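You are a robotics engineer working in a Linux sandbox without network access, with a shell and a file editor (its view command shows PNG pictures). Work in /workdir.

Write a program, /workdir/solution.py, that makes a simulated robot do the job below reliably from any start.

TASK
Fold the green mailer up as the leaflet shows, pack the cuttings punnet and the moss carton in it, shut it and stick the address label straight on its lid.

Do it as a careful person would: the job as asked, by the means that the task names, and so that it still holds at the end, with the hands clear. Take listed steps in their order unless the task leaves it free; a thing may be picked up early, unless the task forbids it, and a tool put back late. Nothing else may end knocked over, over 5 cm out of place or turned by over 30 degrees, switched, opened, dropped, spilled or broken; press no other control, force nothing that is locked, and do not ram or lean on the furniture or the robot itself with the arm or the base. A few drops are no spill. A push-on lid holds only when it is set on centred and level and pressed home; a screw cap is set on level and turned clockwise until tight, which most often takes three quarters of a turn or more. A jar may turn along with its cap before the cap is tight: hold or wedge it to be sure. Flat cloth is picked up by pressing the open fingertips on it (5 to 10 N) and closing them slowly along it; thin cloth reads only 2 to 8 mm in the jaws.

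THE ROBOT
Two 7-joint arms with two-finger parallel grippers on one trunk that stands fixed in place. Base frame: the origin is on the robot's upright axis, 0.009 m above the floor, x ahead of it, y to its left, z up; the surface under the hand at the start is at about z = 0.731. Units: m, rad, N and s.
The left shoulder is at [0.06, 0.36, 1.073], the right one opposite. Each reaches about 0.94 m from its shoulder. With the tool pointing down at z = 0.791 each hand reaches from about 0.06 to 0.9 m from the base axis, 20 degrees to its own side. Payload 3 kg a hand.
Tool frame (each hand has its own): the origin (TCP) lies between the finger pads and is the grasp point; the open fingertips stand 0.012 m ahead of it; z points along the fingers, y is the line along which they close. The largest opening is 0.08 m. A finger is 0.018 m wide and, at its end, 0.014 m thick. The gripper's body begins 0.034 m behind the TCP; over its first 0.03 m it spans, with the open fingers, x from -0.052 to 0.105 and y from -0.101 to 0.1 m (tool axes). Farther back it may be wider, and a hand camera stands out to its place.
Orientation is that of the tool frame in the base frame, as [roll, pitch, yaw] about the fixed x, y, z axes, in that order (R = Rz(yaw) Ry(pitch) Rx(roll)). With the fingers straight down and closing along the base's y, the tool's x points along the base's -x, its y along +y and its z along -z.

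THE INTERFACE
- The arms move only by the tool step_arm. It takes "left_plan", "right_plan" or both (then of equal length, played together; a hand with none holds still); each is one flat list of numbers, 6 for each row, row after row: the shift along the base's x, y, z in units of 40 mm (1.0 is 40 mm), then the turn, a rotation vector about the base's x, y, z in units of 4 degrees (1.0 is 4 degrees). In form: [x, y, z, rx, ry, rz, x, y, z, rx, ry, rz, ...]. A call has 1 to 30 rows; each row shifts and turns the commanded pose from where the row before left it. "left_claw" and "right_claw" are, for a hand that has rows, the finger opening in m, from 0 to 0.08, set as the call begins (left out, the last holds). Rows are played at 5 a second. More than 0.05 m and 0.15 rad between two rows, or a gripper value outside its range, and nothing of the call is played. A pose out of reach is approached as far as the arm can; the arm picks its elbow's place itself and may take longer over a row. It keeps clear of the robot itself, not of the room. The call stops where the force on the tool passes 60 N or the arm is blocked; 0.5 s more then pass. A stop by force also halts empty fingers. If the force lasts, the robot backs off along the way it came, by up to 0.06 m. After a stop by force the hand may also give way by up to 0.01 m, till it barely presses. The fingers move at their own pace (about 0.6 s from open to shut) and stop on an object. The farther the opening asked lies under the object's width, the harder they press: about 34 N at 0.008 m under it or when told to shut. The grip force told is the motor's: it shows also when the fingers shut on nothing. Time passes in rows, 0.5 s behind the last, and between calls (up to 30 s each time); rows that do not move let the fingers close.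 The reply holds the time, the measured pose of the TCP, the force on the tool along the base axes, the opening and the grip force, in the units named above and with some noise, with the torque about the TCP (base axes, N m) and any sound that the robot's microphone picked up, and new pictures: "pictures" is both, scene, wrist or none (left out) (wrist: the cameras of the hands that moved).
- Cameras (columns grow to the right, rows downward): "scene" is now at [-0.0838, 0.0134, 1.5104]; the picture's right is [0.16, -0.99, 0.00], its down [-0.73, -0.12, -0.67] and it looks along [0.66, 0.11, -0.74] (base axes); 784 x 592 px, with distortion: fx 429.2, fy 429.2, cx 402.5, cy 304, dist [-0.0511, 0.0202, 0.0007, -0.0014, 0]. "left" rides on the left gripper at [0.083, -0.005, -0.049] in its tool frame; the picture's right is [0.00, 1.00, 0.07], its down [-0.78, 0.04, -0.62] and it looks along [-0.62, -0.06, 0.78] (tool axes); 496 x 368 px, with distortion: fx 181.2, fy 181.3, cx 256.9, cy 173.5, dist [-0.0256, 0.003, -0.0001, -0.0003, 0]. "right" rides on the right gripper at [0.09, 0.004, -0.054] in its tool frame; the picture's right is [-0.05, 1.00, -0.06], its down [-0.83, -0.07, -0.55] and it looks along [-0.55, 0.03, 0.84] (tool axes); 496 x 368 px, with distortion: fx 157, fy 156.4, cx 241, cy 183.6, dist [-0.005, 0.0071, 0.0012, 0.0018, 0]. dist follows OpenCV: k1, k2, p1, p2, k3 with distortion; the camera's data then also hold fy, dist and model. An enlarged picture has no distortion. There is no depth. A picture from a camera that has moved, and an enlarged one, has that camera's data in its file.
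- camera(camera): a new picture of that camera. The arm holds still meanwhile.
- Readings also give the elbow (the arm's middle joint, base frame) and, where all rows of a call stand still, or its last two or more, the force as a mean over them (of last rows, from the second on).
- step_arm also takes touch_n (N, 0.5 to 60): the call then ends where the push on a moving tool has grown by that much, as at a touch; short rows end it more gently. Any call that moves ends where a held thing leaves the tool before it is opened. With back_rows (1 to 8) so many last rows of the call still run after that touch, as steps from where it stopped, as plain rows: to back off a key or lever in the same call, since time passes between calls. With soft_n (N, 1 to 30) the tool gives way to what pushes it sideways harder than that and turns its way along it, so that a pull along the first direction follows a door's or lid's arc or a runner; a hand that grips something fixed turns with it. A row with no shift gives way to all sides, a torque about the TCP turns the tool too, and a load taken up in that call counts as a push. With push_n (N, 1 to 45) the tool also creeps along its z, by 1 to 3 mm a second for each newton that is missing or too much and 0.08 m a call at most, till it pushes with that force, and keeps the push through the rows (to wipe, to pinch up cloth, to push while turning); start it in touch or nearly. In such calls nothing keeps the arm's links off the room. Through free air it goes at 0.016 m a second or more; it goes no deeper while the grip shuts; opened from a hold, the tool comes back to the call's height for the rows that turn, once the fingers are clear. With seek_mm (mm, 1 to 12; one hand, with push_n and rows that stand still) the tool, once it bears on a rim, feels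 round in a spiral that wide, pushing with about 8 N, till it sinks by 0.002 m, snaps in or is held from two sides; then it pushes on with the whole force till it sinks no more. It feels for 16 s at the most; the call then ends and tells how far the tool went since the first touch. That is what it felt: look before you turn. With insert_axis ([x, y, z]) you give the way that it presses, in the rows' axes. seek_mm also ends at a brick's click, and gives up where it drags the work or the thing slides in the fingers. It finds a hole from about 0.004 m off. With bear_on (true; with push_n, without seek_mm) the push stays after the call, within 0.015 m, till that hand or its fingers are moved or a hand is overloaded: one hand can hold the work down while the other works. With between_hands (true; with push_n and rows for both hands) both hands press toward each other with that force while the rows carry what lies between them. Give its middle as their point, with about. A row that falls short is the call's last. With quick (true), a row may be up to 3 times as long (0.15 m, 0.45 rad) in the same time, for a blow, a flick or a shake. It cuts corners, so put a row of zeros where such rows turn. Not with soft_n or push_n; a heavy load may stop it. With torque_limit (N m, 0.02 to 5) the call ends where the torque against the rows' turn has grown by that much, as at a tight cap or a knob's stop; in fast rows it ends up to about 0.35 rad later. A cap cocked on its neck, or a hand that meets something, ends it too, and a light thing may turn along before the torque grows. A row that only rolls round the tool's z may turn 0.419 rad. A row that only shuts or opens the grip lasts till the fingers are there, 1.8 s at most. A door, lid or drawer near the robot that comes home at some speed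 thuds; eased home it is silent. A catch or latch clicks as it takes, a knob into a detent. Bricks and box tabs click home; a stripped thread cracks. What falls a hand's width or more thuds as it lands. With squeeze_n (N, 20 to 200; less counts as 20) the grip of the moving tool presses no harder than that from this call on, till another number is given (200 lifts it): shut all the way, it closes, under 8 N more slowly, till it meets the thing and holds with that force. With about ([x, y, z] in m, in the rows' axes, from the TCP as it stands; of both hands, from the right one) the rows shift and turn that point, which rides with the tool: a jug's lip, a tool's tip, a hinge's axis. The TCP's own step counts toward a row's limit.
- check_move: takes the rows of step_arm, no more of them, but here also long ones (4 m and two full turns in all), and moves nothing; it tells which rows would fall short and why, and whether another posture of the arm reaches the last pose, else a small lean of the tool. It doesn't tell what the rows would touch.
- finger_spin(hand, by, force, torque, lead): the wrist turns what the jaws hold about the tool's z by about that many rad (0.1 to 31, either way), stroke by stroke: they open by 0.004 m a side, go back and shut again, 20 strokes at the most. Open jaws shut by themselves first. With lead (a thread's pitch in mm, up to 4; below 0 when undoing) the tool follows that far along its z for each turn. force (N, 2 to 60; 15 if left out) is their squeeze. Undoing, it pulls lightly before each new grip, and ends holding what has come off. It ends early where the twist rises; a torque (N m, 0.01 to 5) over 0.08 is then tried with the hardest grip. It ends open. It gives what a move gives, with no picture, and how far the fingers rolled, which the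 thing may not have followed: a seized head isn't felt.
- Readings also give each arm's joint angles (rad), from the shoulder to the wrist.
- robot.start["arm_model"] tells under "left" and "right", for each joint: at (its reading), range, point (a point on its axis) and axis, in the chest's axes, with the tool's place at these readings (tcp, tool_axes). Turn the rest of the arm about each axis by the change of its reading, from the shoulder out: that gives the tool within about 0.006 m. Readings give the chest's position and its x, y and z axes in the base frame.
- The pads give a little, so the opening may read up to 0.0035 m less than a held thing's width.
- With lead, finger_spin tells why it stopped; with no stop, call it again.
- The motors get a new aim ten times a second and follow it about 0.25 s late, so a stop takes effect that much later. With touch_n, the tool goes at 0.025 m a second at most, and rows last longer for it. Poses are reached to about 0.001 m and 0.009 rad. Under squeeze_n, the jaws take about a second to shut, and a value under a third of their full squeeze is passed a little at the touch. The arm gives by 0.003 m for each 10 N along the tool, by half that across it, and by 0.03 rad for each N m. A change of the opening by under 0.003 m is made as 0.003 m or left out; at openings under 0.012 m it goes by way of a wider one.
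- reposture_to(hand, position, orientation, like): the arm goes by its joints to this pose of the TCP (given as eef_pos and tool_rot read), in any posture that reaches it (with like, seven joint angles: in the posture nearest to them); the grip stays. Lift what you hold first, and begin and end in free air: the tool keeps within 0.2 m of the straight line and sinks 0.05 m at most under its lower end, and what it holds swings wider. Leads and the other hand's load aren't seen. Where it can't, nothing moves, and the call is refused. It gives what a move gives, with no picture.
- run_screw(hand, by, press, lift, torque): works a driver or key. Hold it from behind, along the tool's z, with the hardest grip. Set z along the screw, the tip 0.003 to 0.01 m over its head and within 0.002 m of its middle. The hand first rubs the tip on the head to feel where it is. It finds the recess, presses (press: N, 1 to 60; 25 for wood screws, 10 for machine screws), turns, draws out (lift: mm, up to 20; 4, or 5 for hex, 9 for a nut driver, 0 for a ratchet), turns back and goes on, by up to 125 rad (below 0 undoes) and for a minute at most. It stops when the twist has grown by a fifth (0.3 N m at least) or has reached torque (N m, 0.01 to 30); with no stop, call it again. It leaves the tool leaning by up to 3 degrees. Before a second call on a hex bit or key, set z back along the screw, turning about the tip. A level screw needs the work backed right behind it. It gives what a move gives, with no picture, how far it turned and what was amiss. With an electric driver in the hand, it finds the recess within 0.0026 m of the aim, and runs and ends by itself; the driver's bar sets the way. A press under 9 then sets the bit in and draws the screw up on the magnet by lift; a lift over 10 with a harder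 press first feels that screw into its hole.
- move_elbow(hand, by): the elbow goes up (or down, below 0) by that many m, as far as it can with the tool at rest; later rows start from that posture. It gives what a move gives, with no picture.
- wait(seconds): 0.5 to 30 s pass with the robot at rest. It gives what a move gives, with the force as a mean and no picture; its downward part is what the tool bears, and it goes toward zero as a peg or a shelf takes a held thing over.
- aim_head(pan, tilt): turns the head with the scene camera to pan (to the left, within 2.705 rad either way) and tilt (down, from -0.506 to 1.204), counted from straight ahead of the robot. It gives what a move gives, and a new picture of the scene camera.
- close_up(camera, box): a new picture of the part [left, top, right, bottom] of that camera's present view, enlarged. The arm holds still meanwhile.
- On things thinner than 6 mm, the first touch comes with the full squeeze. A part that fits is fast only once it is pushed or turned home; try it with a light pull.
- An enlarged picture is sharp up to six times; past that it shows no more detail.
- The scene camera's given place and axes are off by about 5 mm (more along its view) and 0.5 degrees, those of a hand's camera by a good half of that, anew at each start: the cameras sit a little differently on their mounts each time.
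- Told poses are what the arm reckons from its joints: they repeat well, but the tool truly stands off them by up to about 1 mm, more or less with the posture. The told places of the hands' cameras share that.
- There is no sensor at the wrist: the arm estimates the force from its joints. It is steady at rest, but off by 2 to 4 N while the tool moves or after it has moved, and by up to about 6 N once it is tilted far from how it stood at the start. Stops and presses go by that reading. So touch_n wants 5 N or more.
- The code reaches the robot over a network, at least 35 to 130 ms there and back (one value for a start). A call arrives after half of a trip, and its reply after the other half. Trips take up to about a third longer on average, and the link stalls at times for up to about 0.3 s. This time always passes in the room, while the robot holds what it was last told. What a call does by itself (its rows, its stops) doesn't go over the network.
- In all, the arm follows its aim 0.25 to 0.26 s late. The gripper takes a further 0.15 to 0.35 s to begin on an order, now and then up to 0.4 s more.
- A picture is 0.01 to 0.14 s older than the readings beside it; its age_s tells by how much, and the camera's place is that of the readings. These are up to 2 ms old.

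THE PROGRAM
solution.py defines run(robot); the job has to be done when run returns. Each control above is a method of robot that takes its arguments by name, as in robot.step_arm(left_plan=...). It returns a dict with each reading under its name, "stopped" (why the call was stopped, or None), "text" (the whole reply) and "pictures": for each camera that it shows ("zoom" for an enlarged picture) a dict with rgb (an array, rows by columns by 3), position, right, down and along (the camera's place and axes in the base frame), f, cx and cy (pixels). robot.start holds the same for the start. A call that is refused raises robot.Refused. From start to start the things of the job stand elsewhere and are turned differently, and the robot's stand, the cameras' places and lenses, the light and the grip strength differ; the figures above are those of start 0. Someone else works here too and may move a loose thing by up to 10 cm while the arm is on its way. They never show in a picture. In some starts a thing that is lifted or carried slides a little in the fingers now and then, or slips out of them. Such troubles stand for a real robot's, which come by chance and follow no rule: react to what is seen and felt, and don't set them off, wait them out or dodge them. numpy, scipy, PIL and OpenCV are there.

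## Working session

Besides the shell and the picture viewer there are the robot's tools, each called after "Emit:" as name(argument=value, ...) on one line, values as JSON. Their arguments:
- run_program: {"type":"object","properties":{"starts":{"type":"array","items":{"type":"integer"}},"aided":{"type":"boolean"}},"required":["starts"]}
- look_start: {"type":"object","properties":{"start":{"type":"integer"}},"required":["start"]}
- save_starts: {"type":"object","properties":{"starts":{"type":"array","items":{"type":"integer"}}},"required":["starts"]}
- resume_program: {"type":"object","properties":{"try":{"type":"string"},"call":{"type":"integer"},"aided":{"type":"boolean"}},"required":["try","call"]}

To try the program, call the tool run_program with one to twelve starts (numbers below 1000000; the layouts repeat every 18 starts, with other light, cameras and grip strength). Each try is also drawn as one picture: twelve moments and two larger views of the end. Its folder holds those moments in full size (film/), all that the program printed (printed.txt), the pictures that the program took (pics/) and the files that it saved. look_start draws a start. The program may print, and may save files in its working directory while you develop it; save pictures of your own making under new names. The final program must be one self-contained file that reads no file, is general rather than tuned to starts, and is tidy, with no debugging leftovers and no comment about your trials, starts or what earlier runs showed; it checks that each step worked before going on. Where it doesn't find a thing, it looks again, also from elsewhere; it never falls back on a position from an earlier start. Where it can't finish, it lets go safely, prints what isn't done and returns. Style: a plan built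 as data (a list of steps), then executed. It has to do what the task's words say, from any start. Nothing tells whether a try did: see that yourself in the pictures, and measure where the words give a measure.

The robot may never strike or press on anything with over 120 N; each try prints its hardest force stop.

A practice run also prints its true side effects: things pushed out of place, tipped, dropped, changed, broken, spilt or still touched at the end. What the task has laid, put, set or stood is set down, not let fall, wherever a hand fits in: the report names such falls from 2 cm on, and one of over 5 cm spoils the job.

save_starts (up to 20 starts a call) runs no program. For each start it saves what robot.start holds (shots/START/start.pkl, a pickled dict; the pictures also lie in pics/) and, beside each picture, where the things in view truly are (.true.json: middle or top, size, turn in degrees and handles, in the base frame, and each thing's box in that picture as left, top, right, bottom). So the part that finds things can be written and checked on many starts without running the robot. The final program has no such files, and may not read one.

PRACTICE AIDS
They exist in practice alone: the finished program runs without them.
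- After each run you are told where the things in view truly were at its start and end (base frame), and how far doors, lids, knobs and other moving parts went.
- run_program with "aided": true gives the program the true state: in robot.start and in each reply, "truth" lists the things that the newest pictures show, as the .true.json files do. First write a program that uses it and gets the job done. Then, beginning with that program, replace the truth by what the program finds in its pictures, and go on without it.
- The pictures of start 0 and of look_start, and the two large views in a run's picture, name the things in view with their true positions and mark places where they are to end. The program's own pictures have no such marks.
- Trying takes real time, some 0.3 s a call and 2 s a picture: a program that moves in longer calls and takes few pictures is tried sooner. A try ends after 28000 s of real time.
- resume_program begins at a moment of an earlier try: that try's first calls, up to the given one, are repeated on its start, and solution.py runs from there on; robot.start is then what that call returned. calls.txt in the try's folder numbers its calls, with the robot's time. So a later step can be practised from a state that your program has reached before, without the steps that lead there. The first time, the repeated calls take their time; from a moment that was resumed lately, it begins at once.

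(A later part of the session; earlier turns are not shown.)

```bash
cd /workdir && ls -la . src dev && wc -l src/*.py
```

```text
.:
total 116
drwxr-xr-x  8 agent agent  4096 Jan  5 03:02 .
drwxr-xr-x 22 root  root   4096 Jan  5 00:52 ..
-rw-r--r--  1 agent agent   103 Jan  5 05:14 build.sh
drwxr-xr-x  2 agent agent  4096 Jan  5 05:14 dev
-rw-r--r--  1 agent agent 16607 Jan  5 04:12 joints.txt
-rw-r--r--  1 agent agent   572 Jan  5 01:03 mont.py
drwxr-xr-x  2 agent agent  4096 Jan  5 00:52 pics
drwxr-xr-x 43 agent agent  4096 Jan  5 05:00 runs
drwxr-xr-x 28 agent agent  4096 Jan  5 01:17 shots
-rw-r--r--  1 agent agent 41188 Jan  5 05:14 solution.py
drwxr-xr-x  2 agent agent  4096 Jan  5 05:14 src
drwxr-xr-x  3 agent agent  4096 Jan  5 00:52 start0

dev:
total 104
drwxr-xr-x 2 agent agent  4096 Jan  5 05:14 .
drwxr-xr-x 8 agent agent  4096 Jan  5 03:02 ..
-rw-r--r-- 1 agent agent  5263 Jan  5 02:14 base.py
-rw-r--r-- 1 agent agent   759 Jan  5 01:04 e1.py
-rw-r--r-- 1 agent agent  1801 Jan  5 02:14 e10.py
-rw-r--r-- 1 agent agent  1964 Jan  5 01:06 e2.py
-rw-r--r-- 1 agent agent  1120 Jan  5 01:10 e3.py
-rw-r--r-- 1 agent agent  1315 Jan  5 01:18 e4.py
-rw-r--r-- 1 agent agent  1676 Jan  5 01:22 e5.py
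-rw-r--r-- 1 agent agent  2187 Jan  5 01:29 e6.py
-rw-r--r-- 1 agent agent  1730 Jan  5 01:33 e7.py
-rw-r--r-- 1 agent agent  2586 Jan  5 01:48 e8.py
-rw-r--r-- 1 agent agent  2823 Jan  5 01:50 e9.py
-rw-r--r-- 1 agent agent   796 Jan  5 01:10 ecommon.py
-rw-r--r-- 1 agent agent   624 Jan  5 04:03 kin.py
-rw-r--r-- 1 agent agent   925 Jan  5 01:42 layouts.py
-rw-r--r-- 1 agent agent 16686 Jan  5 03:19 sim.py
-rw-r--r-- 1 agent agent   207 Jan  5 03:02 steps.py
-rw-r--r-- 1 agent agent   907 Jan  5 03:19 try.py
-rw-r--r-- 1 agent agent   587 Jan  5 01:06 util.py
-rw-r--r-- 1 agent agent  1359 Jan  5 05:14 vtest.py

src:
total 52
drwxr-xr-x 2 agent agent  4096 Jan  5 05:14 .
drwxr-xr-x 8 agent agent  4096 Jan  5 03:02 ..
-rw-r--r-- 1 agent agent  8153 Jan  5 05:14 a_motion.py
-rw-r--r-- 1 agent agent 14564 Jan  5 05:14 b_vision.py
-rw-r--r-- 1 agent agent 16140 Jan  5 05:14 c_steps.py
-rw-r--r-- 1 agent agent  2331 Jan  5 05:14 dev.py
-rw-r--r-- 1 agent agent     0 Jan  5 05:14 x_test.py
  204 src/a_motion.py
  271 src/b_vision.py
  364 src/c_steps.py
   66 src/dev.py
    0 src/x_test.py
  905 total
```

```bash
cd /workdir && cat src/a_motion.py
```

```text
"""Fold the mailer, pack the punnet and the carton in it, shut it and label it.

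Lengths are in mm and angles in degrees; the robot's own units appear only where it is called.
The mailer's frame has its origin under the middle of the base, x to the right and y toward the lid.
A hand's pose is the middle of its fingertips' ends, with the tool's axes.
"""
import re
from collections import namedtuple

import cv2
import numpy as np
from scipy import ndimage
from scipy.optimize import least_squares
from scipy.spatial.transform import Rotation

HANDS = ('left', 'right')
SIDE = {'left': -1, 'right': 1}
OTHER = {'left': 'right', 'right': 'left'}
ROLL_MIDDLE, ROLL_RANGE = {'left': 125, 'right': -100}, 120
TIP_AHEAD = 12.0
FAST, STEADY, SLOW = 220, 60, 15


class Trouble(Exception):
    """A step did not have the effect that it should have."""


# ---------------------------------------------------------------- geometry

def vec(*values):
    return np.array(values, float)


def unit(v):
    return np.asarray(v, float) / np.linalg.norm(v)


def heading(angle):
    return vec(np.cos(np.radians(angle)), np.sin(np.radians(angle)))


def azimuth(v):
    return np.degrees(np.arctan2(v[1], v[0]))


def wrapped(angle, middle=0, period=360):
    return (angle - middle + period / 2) % period + middle - period / 2


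def turn(axis, angle):
    return Rotation.from_euler(axis, angle, degrees=True).as_matrix()


def spin(vector):
    return cv2.Rodrigues(np.radians(vec(*vector)))[0]


def spin_of(matrix):
    return Rotation.from_matrix(matrix).as_rotvec(degrees=True)


def sweep(first, last, step=6):
    return np.linspace(first, last, int(abs(last - first) / step) + 2)


def tool(camera, lean_x=0, lean_y=0):
    """Axes of a tool that points down, its camera at this azimuth and its wrist leaning toward +x and +y."""
    return turn('x', -lean_y) @ turn('y', lean_x) @ turn('z', camera) @ np.diag([1.0, -1.0, -1.0])


def upright(hand, axes):
    """The same tool with its lean taken out, as far as the wrist can roll."""
    camera = azimuth(Rotation.align_vectors([[0, 0, -1]], [axes[:, 2]])[0].apply(axes[:, 0].copy()))
    return tool(ROLL_MIDDLE[hand] + np.clip(wrapped(camera - ROLL_MIDDLE[hand], -40 * SIDE[hand]), -ROLL_RANGE, ROLL_RANGE))


def shifted(pose, by):
    return pose[0] + by, pose[1]


def raised(pose, by):
    return shifted(pose, vec(0, 0, by))


def backed(pose, by):
    return shifted(pose, -by * pose[1][:, 2])


class Frame:
    """A level frame."""

    def __init__(self, origin, yaw):
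        self.origin, self.yaw = np.array(origin, float), float(yaw)
        self.axes = turn('z', self.yaw)

    def world(self, points):
        return self.origin + np.asarray(points, float) @ self.axes.T

    def local(self, points):
        return (np.asarray(points, float) - self.origin) @ self.axes

    def pose(self, x, y, z, axes):
        return self.world([x, y, z]), self.axes @ axes


# ---------------------------------------------------------------- the arms

class Arms:
    """Moves the hands through poses and keeps track of where they are aimed."""

    def __init__(self, robot, readings):
        self.robot, self.readings = robot, readings
        self.heard = ''
        self.resync()

    def resync(self):
        self.aim = {hand: self.pose(hand) for hand in HANDS}

    def pose(self, hand):
        axes = Rotation.from_euler('xyz', self.readings[hand + '_tool_rot']).as_matrix()
        return 1000 * vec(*self.readings[hand + '_eef_pos']) + TIP_AHEAD * axes[:, 2], axes

    def force(self, hand):
        return vec(*self.readings[hand + '_force'])

    def opening(self, hand):
        return 1000 * self.readings[hand + '_opening']

    def wait(self, seconds):
        self.readings = self.robot.wait(seconds=seconds)

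    def rows(self, paths, speed):
        """Cuts the hands' paths into rows, so that they pass their poses together."""
        poses = {hand: [self.aim[hand]] for hand in paths}
        for i in range(max(map(len, paths.values()))):
            legs = {}
            for hand, path in paths.items():
                (place, axes), goal = poses[hand][-1], path[min(i, len(path) - 1)]
                legs[hand] = place, axes, goal[0] - place, spin_of(goal[1] @ axes.T)
            count = max(max(np.linalg.norm(shift) / (speed / 5), np.linalg.norm(twist) / 8, 0.1)
                        for _, _, shift, twist in legs.values())
            for part in np.linspace(0, 1, int(np.ceil(count - 1e-6)) + 1)[1:]:
                for hand, (place, axes, shift, twist) in legs.items():
                    poses[hand].append((place + part * shift, spin(part * twist) @ axes))
        return poses

    def move(self, paths, speed=FAST, jaws=None, carrying=False, **options):
        """Plays the paths. Tells whether a touch ended them; any stop also ends the other hand's press."""
        while any(paths.values()):
            poses = self.rows(paths, speed)
            call = {hand + '_claw': opening / 1000 for hand, opening in (jaws or {}).items()}
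            for hand in paths:
                part = [backed(pose, TIP_AHEAD) for pose in poses[hand][:31]]
                call[hand + '_plan'] = [float(value) for a, b in zip(part, part[1:])
                                        for value in (*(b[0] - a[0]) / 40, *spin_of(b[1] @ a[1].T) / 4)]
            self.readings = self.robot.step_arm(**call, **options)
            self.aim.update({hand: poses[hand][:31][-1] for hand in paths})
            stop, text, played = self.readings['stopped'], self.readings['text'], 31
            self.heard += text + '\n'
            if stop:
                self.resync()
                if 'left the tool' in stop and not carrying:
                    row = re.search(r'row (\d+)', stop)
                    played = int(row.group(1)) if row else len(part) - 1
                elif 'touch_n' in options and 'limit' not in stop and 'left the tool' not in stop:
                    return True
                else:
                    raise Trouble(stop)
            short = [hand for hand in paths if hand + ' hand out of reach' in text]
            if short:
                self.aim.update({hand: self.pose(hand) for hand in short})
                raise Trouble('a pose is out of reach for the %s hand' % short[0])
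            paths = {hand: poses[hand][played:] for hand in paths}
        return False

    def go(self, hand, *path, speed=FAST, jaws=None, **options):
        return self.move({hand: path}, speed, None if jaws is None else {hand: jaws}, **options)

    def grip(self, hand, opening, **options):
        self.go(hand, *[self.aim[hand]] * 4, jaws=opening, **options)
        return self.opening(hand)

    def flight(self, hand, goal):
        """A straight path between upright poses on which the wrist rolls the way round that its joint allows."""
        ends = [np.r_[place, wrapped(azimuth(axes[:, 0]), ROLL_MIDDLE[hand])] for place, axes in (self.aim[hand], goal)]
        change = ends[1] - ends[0]
        count = int(max(np.linalg.norm(change[:3]) / 43, abs(change[3]) / 7.9)) + 2
        return [(end[:3], tool(end[3])) for end in np.linspace(*ends, count)[1:]]

    def untwist(self, hand):
        """Brings the elbow back over the line from the shoulder to the hand, if it has wandered off."""
        joints = vec(*self.readings[hand + '_joint angles'])
        if abs(joints[2]) > 0.7 or abs(joints[4]) > 0.7:
            like = [joints[0] + joints[2], 0.2, 0, joints[3], 0, 0.7, joints[6] + joints[4]]
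            place, axes = backed(self.aim[hand], TIP_AHEAD)
            self.readings = self.robot.reposture_to(hand=hand, position=(place / 1000).tolist(), like=like,
                                                    orientation=Rotation.from_matrix(axes).as_euler('xyz').tolist())
            self.aim[hand] = self.pose(hand)

    def touch_down(self, hand, depth):
        """Lowers the hand till it touches something, and gives its pose there."""
        if not self.go(hand, raised(self.aim[hand], -depth), speed=10, touch_n=6):
            raise Trouble('the %s hand felt nothing under it' % hand)
        return self.pose(hand)
```

```bash
cd /workdir && cat src/b_vision.py
```

```text
# ---------------------------------------------------------------- the things

CARD = 3.0
HALF_DEPTH, HALF_LENGTH, WALL = 51.5, 88.0, 63.0
EAR_HINGE, WING_HINGE, LID, TUCK, SIDE_FLAP = 84.5, 76.0, 99.0, 57.5, 130.7


def oblong(x0, x1, y0, y1):
    return vec((x0, y0), (x1, y0), (x1, y1), (x0, y1))


def disc(x, y, radius):
    return (x, y) + radius * heading(np.arange(0, 360, 30)).T


def along(outline, spacing):
    """Points spread along a closed outline, and the outline's direction at each."""
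    points, ways = [], []
    for a, b in zip(outline, np.roll(outline, -1, axis=0)):
        count = int(np.linalg.norm(b - a) / spacing) + 1
        points += [a + (b - a) * (i + 0.5) / count for i in range(count)]
        ways += [unit(b - a)] * count
    return np.array(points), np.array(ways)


def level(points, z=0):
    return np.insert(np.asarray(points, float), 2, z, axis=-1)


def die_cut():
    """The flat mailer. Each panel has the panel it hangs on, a point and the axis of its crease, and its outline."""
    panels = {
        'base': (None, None, None, oblong(-88, 88, -51.5, 51.5)),
        'front wall': ('base', (0, -51.5), (-1, 0), oblong(-85.5, 85.5, -114.5, -51.5)),
        'back wall': ('base', (0, 51.5), (1, 0), oblong(-85.5, 85.5, 51.5, 114.5)),
        'lid': ('back wall', (0, 114.5), (1, 0), oblong(-78, 78, 114.5, 213.5)),
        'tuck flap': ('lid', (0, 213.5), (1, 0), vec((-73, 213.5), (73, 213.5), (73, 251), (67, 265), (53, 271),
                                                     (-53, 271), (-67, 265), (-73, 251)))}
    ear = vec((85.5, 54.5), (128, 54.5), (132, 58.5), (132, 97), (108, 111.5), (85.5, 113))
    wing = vec((78, 117), (85, 118), (100, 125), (120, 144), (131, 160), (131, 189.5), (78, 208))
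    inner = vec((158, -48.7), (218.7, -46.3), (218.7, 46.3), (158, 48.7))
    for end, side in SIDE.items():
        for name, parent, crease, outline in (('front ear', 'front wall', EAR_HINGE, ear * [1, -1]),
                                              ('back ear', 'back wall', EAR_HINGE, ear),
                                              ('outer wall', 'base', 88, oblong(88, 151, -53, 53)),
                                              ('wall top', end + ' outer wall', 151, oblong(151, 158, -49, 49)),
                                              ('inner wall', end + ' wall top', 158, inner),
                                              ('lid wing', 'lid', WING_HINGE, wing)):
            panels[end + ' ' + name] = parent, (side * crease, 0), (0, -side), outline * [side, 1]
    return panels


def folded(angles):
    """For each panel, the turn and the shift that take it from the flat mailer to where these creases put it."""
    poses = {'base': (np.eye(3), vec(0, 0, CARD / 2))}
    for name, (parent, point, axis, _) in list(PANELS.items())[1:]:
        axes = poses[parent][0] @ spin(vec(*axis, 0) * angles[name])
        poses[name] = axes, poses[parent][1] + (poses[parent][0] - axes) @ vec(*point, 0)
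    return poses


PANELS = die_cut()
RIMS = {name: along(panel[3], 7) for name, panel in PANELS.items()}

# A thing from above: its height, the grain (mm) in which it is sought, and coloured shapes, the first being its outline.
Look = namedtuple('Look', 'height grain shapes')
LOOKS = {
    'mailer': Look(CARD, 8, [(panel[3], (50, 100, 65)) for panel in PANELS.values()]),
    'punnet': Look(22, 3, [(oblong(-57.5, 57.5, -23, 23), (145, 142, 140)), (disc(-37, 0, 14), (70, 100, 65)),
                           (disc(0, 0, 14), (85, 75, 95)), (disc(37, 0, 14), (90, 62, 62))]),
    'carton': Look(17, 3, [(oblong(-50, 50, -20, 20), (170, 125, 90)), (oblong(-44, 44, -16, 16), (215, 205, 185)),
                           (oblong(-38, 38, -2, 12), (95, 125, 90)), (oblong(-26, 26, -12, -6), (155, 145, 130))]),
    'label': Look(75, 3, [(oblong(-60, 60, -14, 104), (55, 58, 68)), (oblong(-46, 46, -15, -7), (165, 165, 165)),
                          (oblong(-26, 26, -38, 38), (220, 215, 210)), (oblong(-21, 21, 25, 34), (130, 128, 125)),
                          (oblong(-19, 19, -31, -14), (140, 138, 135))])}


# ---------------------------------------------------------------- seeing

class Picture:
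    """A camera's picture. Its mount error is a shift and a turn in the camera's own axes."""

    def __init__(self, camera, data):
        self.camera, self.data = camera, data
        self.rgb = np.asarray(data['rgb'], np.float32)
        self.place = 1000 * vec(*data['position'])
        self.axes = vec(data['right'], data['down'], data['along'])
        red, green, blue = cv2.split(cv2.GaussianBlur(self.rgb, (0, 0), 0.6))
        self.green = (green - 0.7 * red - 0.3 * blue) / (green + 12)

    def project(self, points, error):
        data = self.data
        local = ((points - self.place) @ self.axes.T - error[:3]) @ spin(error[3:])
        x, y = np.moveaxis(np.clip(local[..., :2] / np.maximum(local[..., 2:], 1), -2.2, 2.2), -1, 0)
        k1, k2, p1, p2, k3 = data.get('dist', np.zeros(5))
        r2 = x * x + y * y
        bulge = 1 + r2 * (k1 + r2 * (k2 + r2 * k3))
        x, y = x * bulge + 2 * p1 * x * y + p2 * (r2 + 2 * x * x), y * bulge + 2 * p2 * x * y + p1 * (r2 + 2 * y * y)
        return np.stack([data['cx'] + data['f'] * x, data['cy'] + data.get('fy', data['f']) * y], axis=-1)


def sample(image, pixels, beyond=0):
    return cv2.remap(image, pixels.astype(np.float32), None, cv2.INTER_LINEAR, borderValue=[beyond] * 4)


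def grid(xs, ys):
    return np.stack(np.meshgrid(xs, ys), axis=-1)


def tones(rgb):
    """Brightness and two hues, on scales in which the light only adds a constant."""
    red, green, blue = np.moveaxis(np.log(rgb + 10), -1, 0)
    return np.stack([green, 2 * (green - red), 2 * (blue - green)], axis=-1).astype(np.float32)


def paint(image, outline, colour):
    cv2.fillPoly(image, [np.round(16 * outline).astype(np.int32)], np.ravel(colour).tolist(), shift=4)


def drawing(look, ground, grain):
    """How the thing should look on this ground, and where the drawing's first pixel lies in the thing's frame."""
    corners = np.vstack([outline for outline, _ in look.shapes])
    first = corners.min(axis=0) - 3 * look.grain
    width, height = ((corners.max(axis=0) + 3 * look.grain - first) / grain + 1).astype(int)
    image = np.full((3 * height, 3 * width, 3), ground, np.float32)
    for outline, colour in look.shapes:
        paint(image, 3 * (outline - first) / grain + 1, vec(*colour) * ground.mean() / 130)
    return cv2.GaussianBlur(image, (0, 0), 2)[1::3, 1::3], first


class Eyes:
    """Finds things in pictures, and learns how the cameras sit on their mounts."""

    def __init__(self, robot):
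        self.robot = robot
        self.errors = {camera: np.zeros(6) for camera in CAMERAS}

    def take(self, camera):
        return Picture(camera, self.robot.camera(camera=camera)['pictures'][camera])

    def top_view(self, picture, frame, points, z=0):
        return sample(picture.rgb, picture.project(frame.world(level(points, z)), self.errors[picture.camera]))

    def find(self, picture, name, near, radius):
        """The thing's frame on the table within this radius of a place, or None where nothing looks like it."""
        look = LOOKS[name]
        around = self.top_view(picture, Frame(near, 0), grid(*[np.arange(-200, 200, 8)] * 2)).reshape(-1, 3)
        around = around[around.min(axis=1) > 0]
        if len(around) < 200:
            return None
        warmth = around[:, 0] / around[:, 2]
        ground = np.median(around[warmth >= np.percentile(warmth, 60)], axis=0)

        def match(template, first, grain, frame, span):
            ends = first + grain * (vec(*template.shape[1::-1]) - 0.5) + span
            points = grid(*[np.arange(a - span, b, grain) for a, b in zip(first, ends)])
            view = self.top_view(picture, frame, points, look.height)
            view = tones(cv2.GaussianBlur(np.where(view > 0, view, ground), (0, 0), 0.6))
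            view[::2] += 0.02
            _, score, _, pixel = cv2.minMaxLoc(cv2.matchTemplate(view, tones(template), cv2.TM_CCOEFF_NORMED))
            return score, Frame(frame.world(level(vec(*pixel) * grain - span)), frame.yaw)

        best = Frame(near, 0)
        for grain, span, turns in ((look.grain, radius, np.arange(0, 360, 10)), (look.grain / 3, 14, np.arange(-7, 8))):
            template, first = drawing(look, ground, grain)
            score, best = max((match(template, first, grain, Frame(best.origin, best.yaw + by), span) for by in turns),
                              key=lambda found: found[0])
        best.score = score
        return best if score > LIKENESS else None

    def faces(self, picture, box, angles):
        """For each panel, the height of the face that the camera sees, and that face's outline in the picture."""
        eye, faces = box.local(picture.place), {}
        for name, (axes, shift) in folded(angles).items():
            z = np.sign((eye - shift) @ axes[:, 2]) * CARD / 2
            corners = box.world(level(PANELS[name][3], z) @ axes.T + shift)
            faces[name] = z, picture.project(corners, self.errors[picture.camera])
        return faces

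    def shadow(self, picture, faces, scale):
        mask = np.zeros(scale * np.array(picture.green.shape), np.uint8)
        for _, outline in faces.values():
            paint(mask, scale * outline, 255)
        return mask

    def likeliest(self, pictures, box, angles, crease, choices):
        """The angle of this crease at which the mailer covers the most green and the least else."""
        def cover(angle):
            masks = [self.shadow(p, self.faces(p, box, {**angles, crease: angle}), 1) > 0 for p in pictures]
            return sum(np.clip(p.green[mask] - 0.12, -0.12, 0.12).sum() for p, mask in zip(pictures, masks))
        return max(choices, key=cover)

    def edges(self, picture, box, angles, reach):
        """Pairs points of the mailer's expected contour with the nearest places where the green ends."""
        faces, poses, error = self.faces(picture, box, angles), folded(angles), self.errors[picture.camera]
        mask, steps, pairs = self.shadow(picture, faces, 3), np.arange(-reach - 2, reach + 2.1, 0.25), {}
        for name, (z, outline) in faces.items():
            (points, ways), (axes, shift) = RIMS[name], poses[name]
            pixels, ahead = (picture.project(box.world(level(p, z) @ axes.T + shift), error) for p in (points, points + ways))
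            out = (ahead - pixels)[:, ::-1] * [1, -1] * np.sign(cv2.contourArea(outline.astype(np.float32), True))
            out /= np.linalg.norm(out, axis=1, keepdims=True) + 1e-9
            covered = sample(mask, 3 * (pixels[:, None] + vec(-2.5, 1, 2, 4)[:, None] * out[:, None])) > 127
            green = sample(picture.green, pixels[:, None] + steps[:, None] * out[:, None], np.nan)
            inner, outer = green[:, :-16], green[:, 16:]
            fall = np.where((inner > 0.15) & (outer < 0.13), green[:, 5:-11] - green[:, 11:-5], 0)
            peak = np.argmax(fall * (1 - 0.4 * (steps[8:-8] / reach) ** 4), axis=1)
            good = covered[:, 0] & ~covered[:, 1:].any(axis=1) & (fall.max(axis=1) > 0.05)
            if good.any():
                pairs[name] = level(points[good], z), (pixels + steps[8 + peak, None] * out)[good], out[good]
        return pairs

    def fit(self, pictures, box, angles, leeway, calibrate=False):
        """Fits the mailer's frame and creases to its contour; leeway tells how far x, y, z, yaw and creases may be off.

        Gives the frame, the angles and the number of contour points that agree with them.
        """
        creases, errors = [name for name in angles if name in leeway], dict(self.errors)
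        spread = vec(*leeway['frame'], *(leeway[name] for name in creases), *(MOUNT_LEEWAY if calibrate else []))

        def moved(change):
            change = change * spread
            if calibrate:
                self.errors = {c: errors[c] + by for c, by in zip(CAMERAS, change[-18:].reshape(3, 6))}
            return (Frame(box.world(change[:3]), box.yaw + change[3]),
                    {**angles, **{name: angles[name] + by for name, by in zip(creases, change[4:])}})

        def misses(change, found):
            frame, bends = moved(change)
            poses, parts = folded(bends), [[]]
            for picture, pairs in zip(pictures, found):
                if pairs:
                    points = np.vstack([pair[0] @ poses[name][0].T + poses[name][1] for name, pair in pairs.items()])
                    pixels, out = (np.vstack([pair[i] for pair in pairs.values()]) for i in (1, 2))
                    parts.append(((picture.project(frame.world(points), self.errors[picture.camera]) - pixels) * out).sum(axis=1))
            return np.concatenate(parts)

        def costs(change, found, scale):
            miss = misses(change, found)
            return np.r_[np.sign(miss) * np.sqrt(np.log1p((miss / scale) ** 2)), change]

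        change = np.zeros(len(spread))
        for reach in (10, 6, 3, 2):
            found = [self.edges(picture, *moved(change), reach) for picture in pictures]
            change = least_squares(costs, change, args=(found, reach / 3), max_nfev=8).x
        agreeing = np.sum(np.abs(misses(change, found)) < 1)
        return (*moved(change), agreeing)

    def table(self, picture, near):
        """The frame of the table's front left corner, from where the warm colour of its top begins."""
        def rise(frame, xs, ys, axis):
            view = self.top_view(picture, frame, grid(xs, ys)) + 10
            hidden = (view.min(axis=2) <= 10) | (view[..., 1] > 1.2 * view[..., 0])
            warmth = np.ma.array(np.log(view[..., 0] / view[..., 2]), mask=hidden)
            steps = np.ma.diff(warmth, axis=axis).clip(-0.2, 0.2).filled(0).mean(axis=1 - axis)
            steps = ndimage.gaussian_filter1d(steps, 1)
            return steps.max(), (xs if axis else ys)[steps.argmax()] + 1.5, frame.yaw

        _, front, yaw = max(rise(Frame(near, yaw), np.arange(-150, 650, 6), np.arange(-420, 0, 3), 0)
                            for yaw in np.arange(-120, -60, 0.5))
        frame = Frame(near, yaw)
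        _, left, _ = rise(frame, np.arange(-480, -60, 3), np.arange(front + 30, front + 400, 6), 1)
        eye = frame.local(picture.place)
        return Frame(frame.world([left, front + TABLE_THICKNESS * (front - eye[1]) / eye[2], 0]), yaw)


CAMERAS = ('scene', 'left', 'right')
MOUNT_LEEWAY = [7] * 3 + [0.7] * 3 + ([3.5] * 3 + [0.4] * 3) * 2
LIKENESS = 0.0
TABLE_THICKNESS = 25
```

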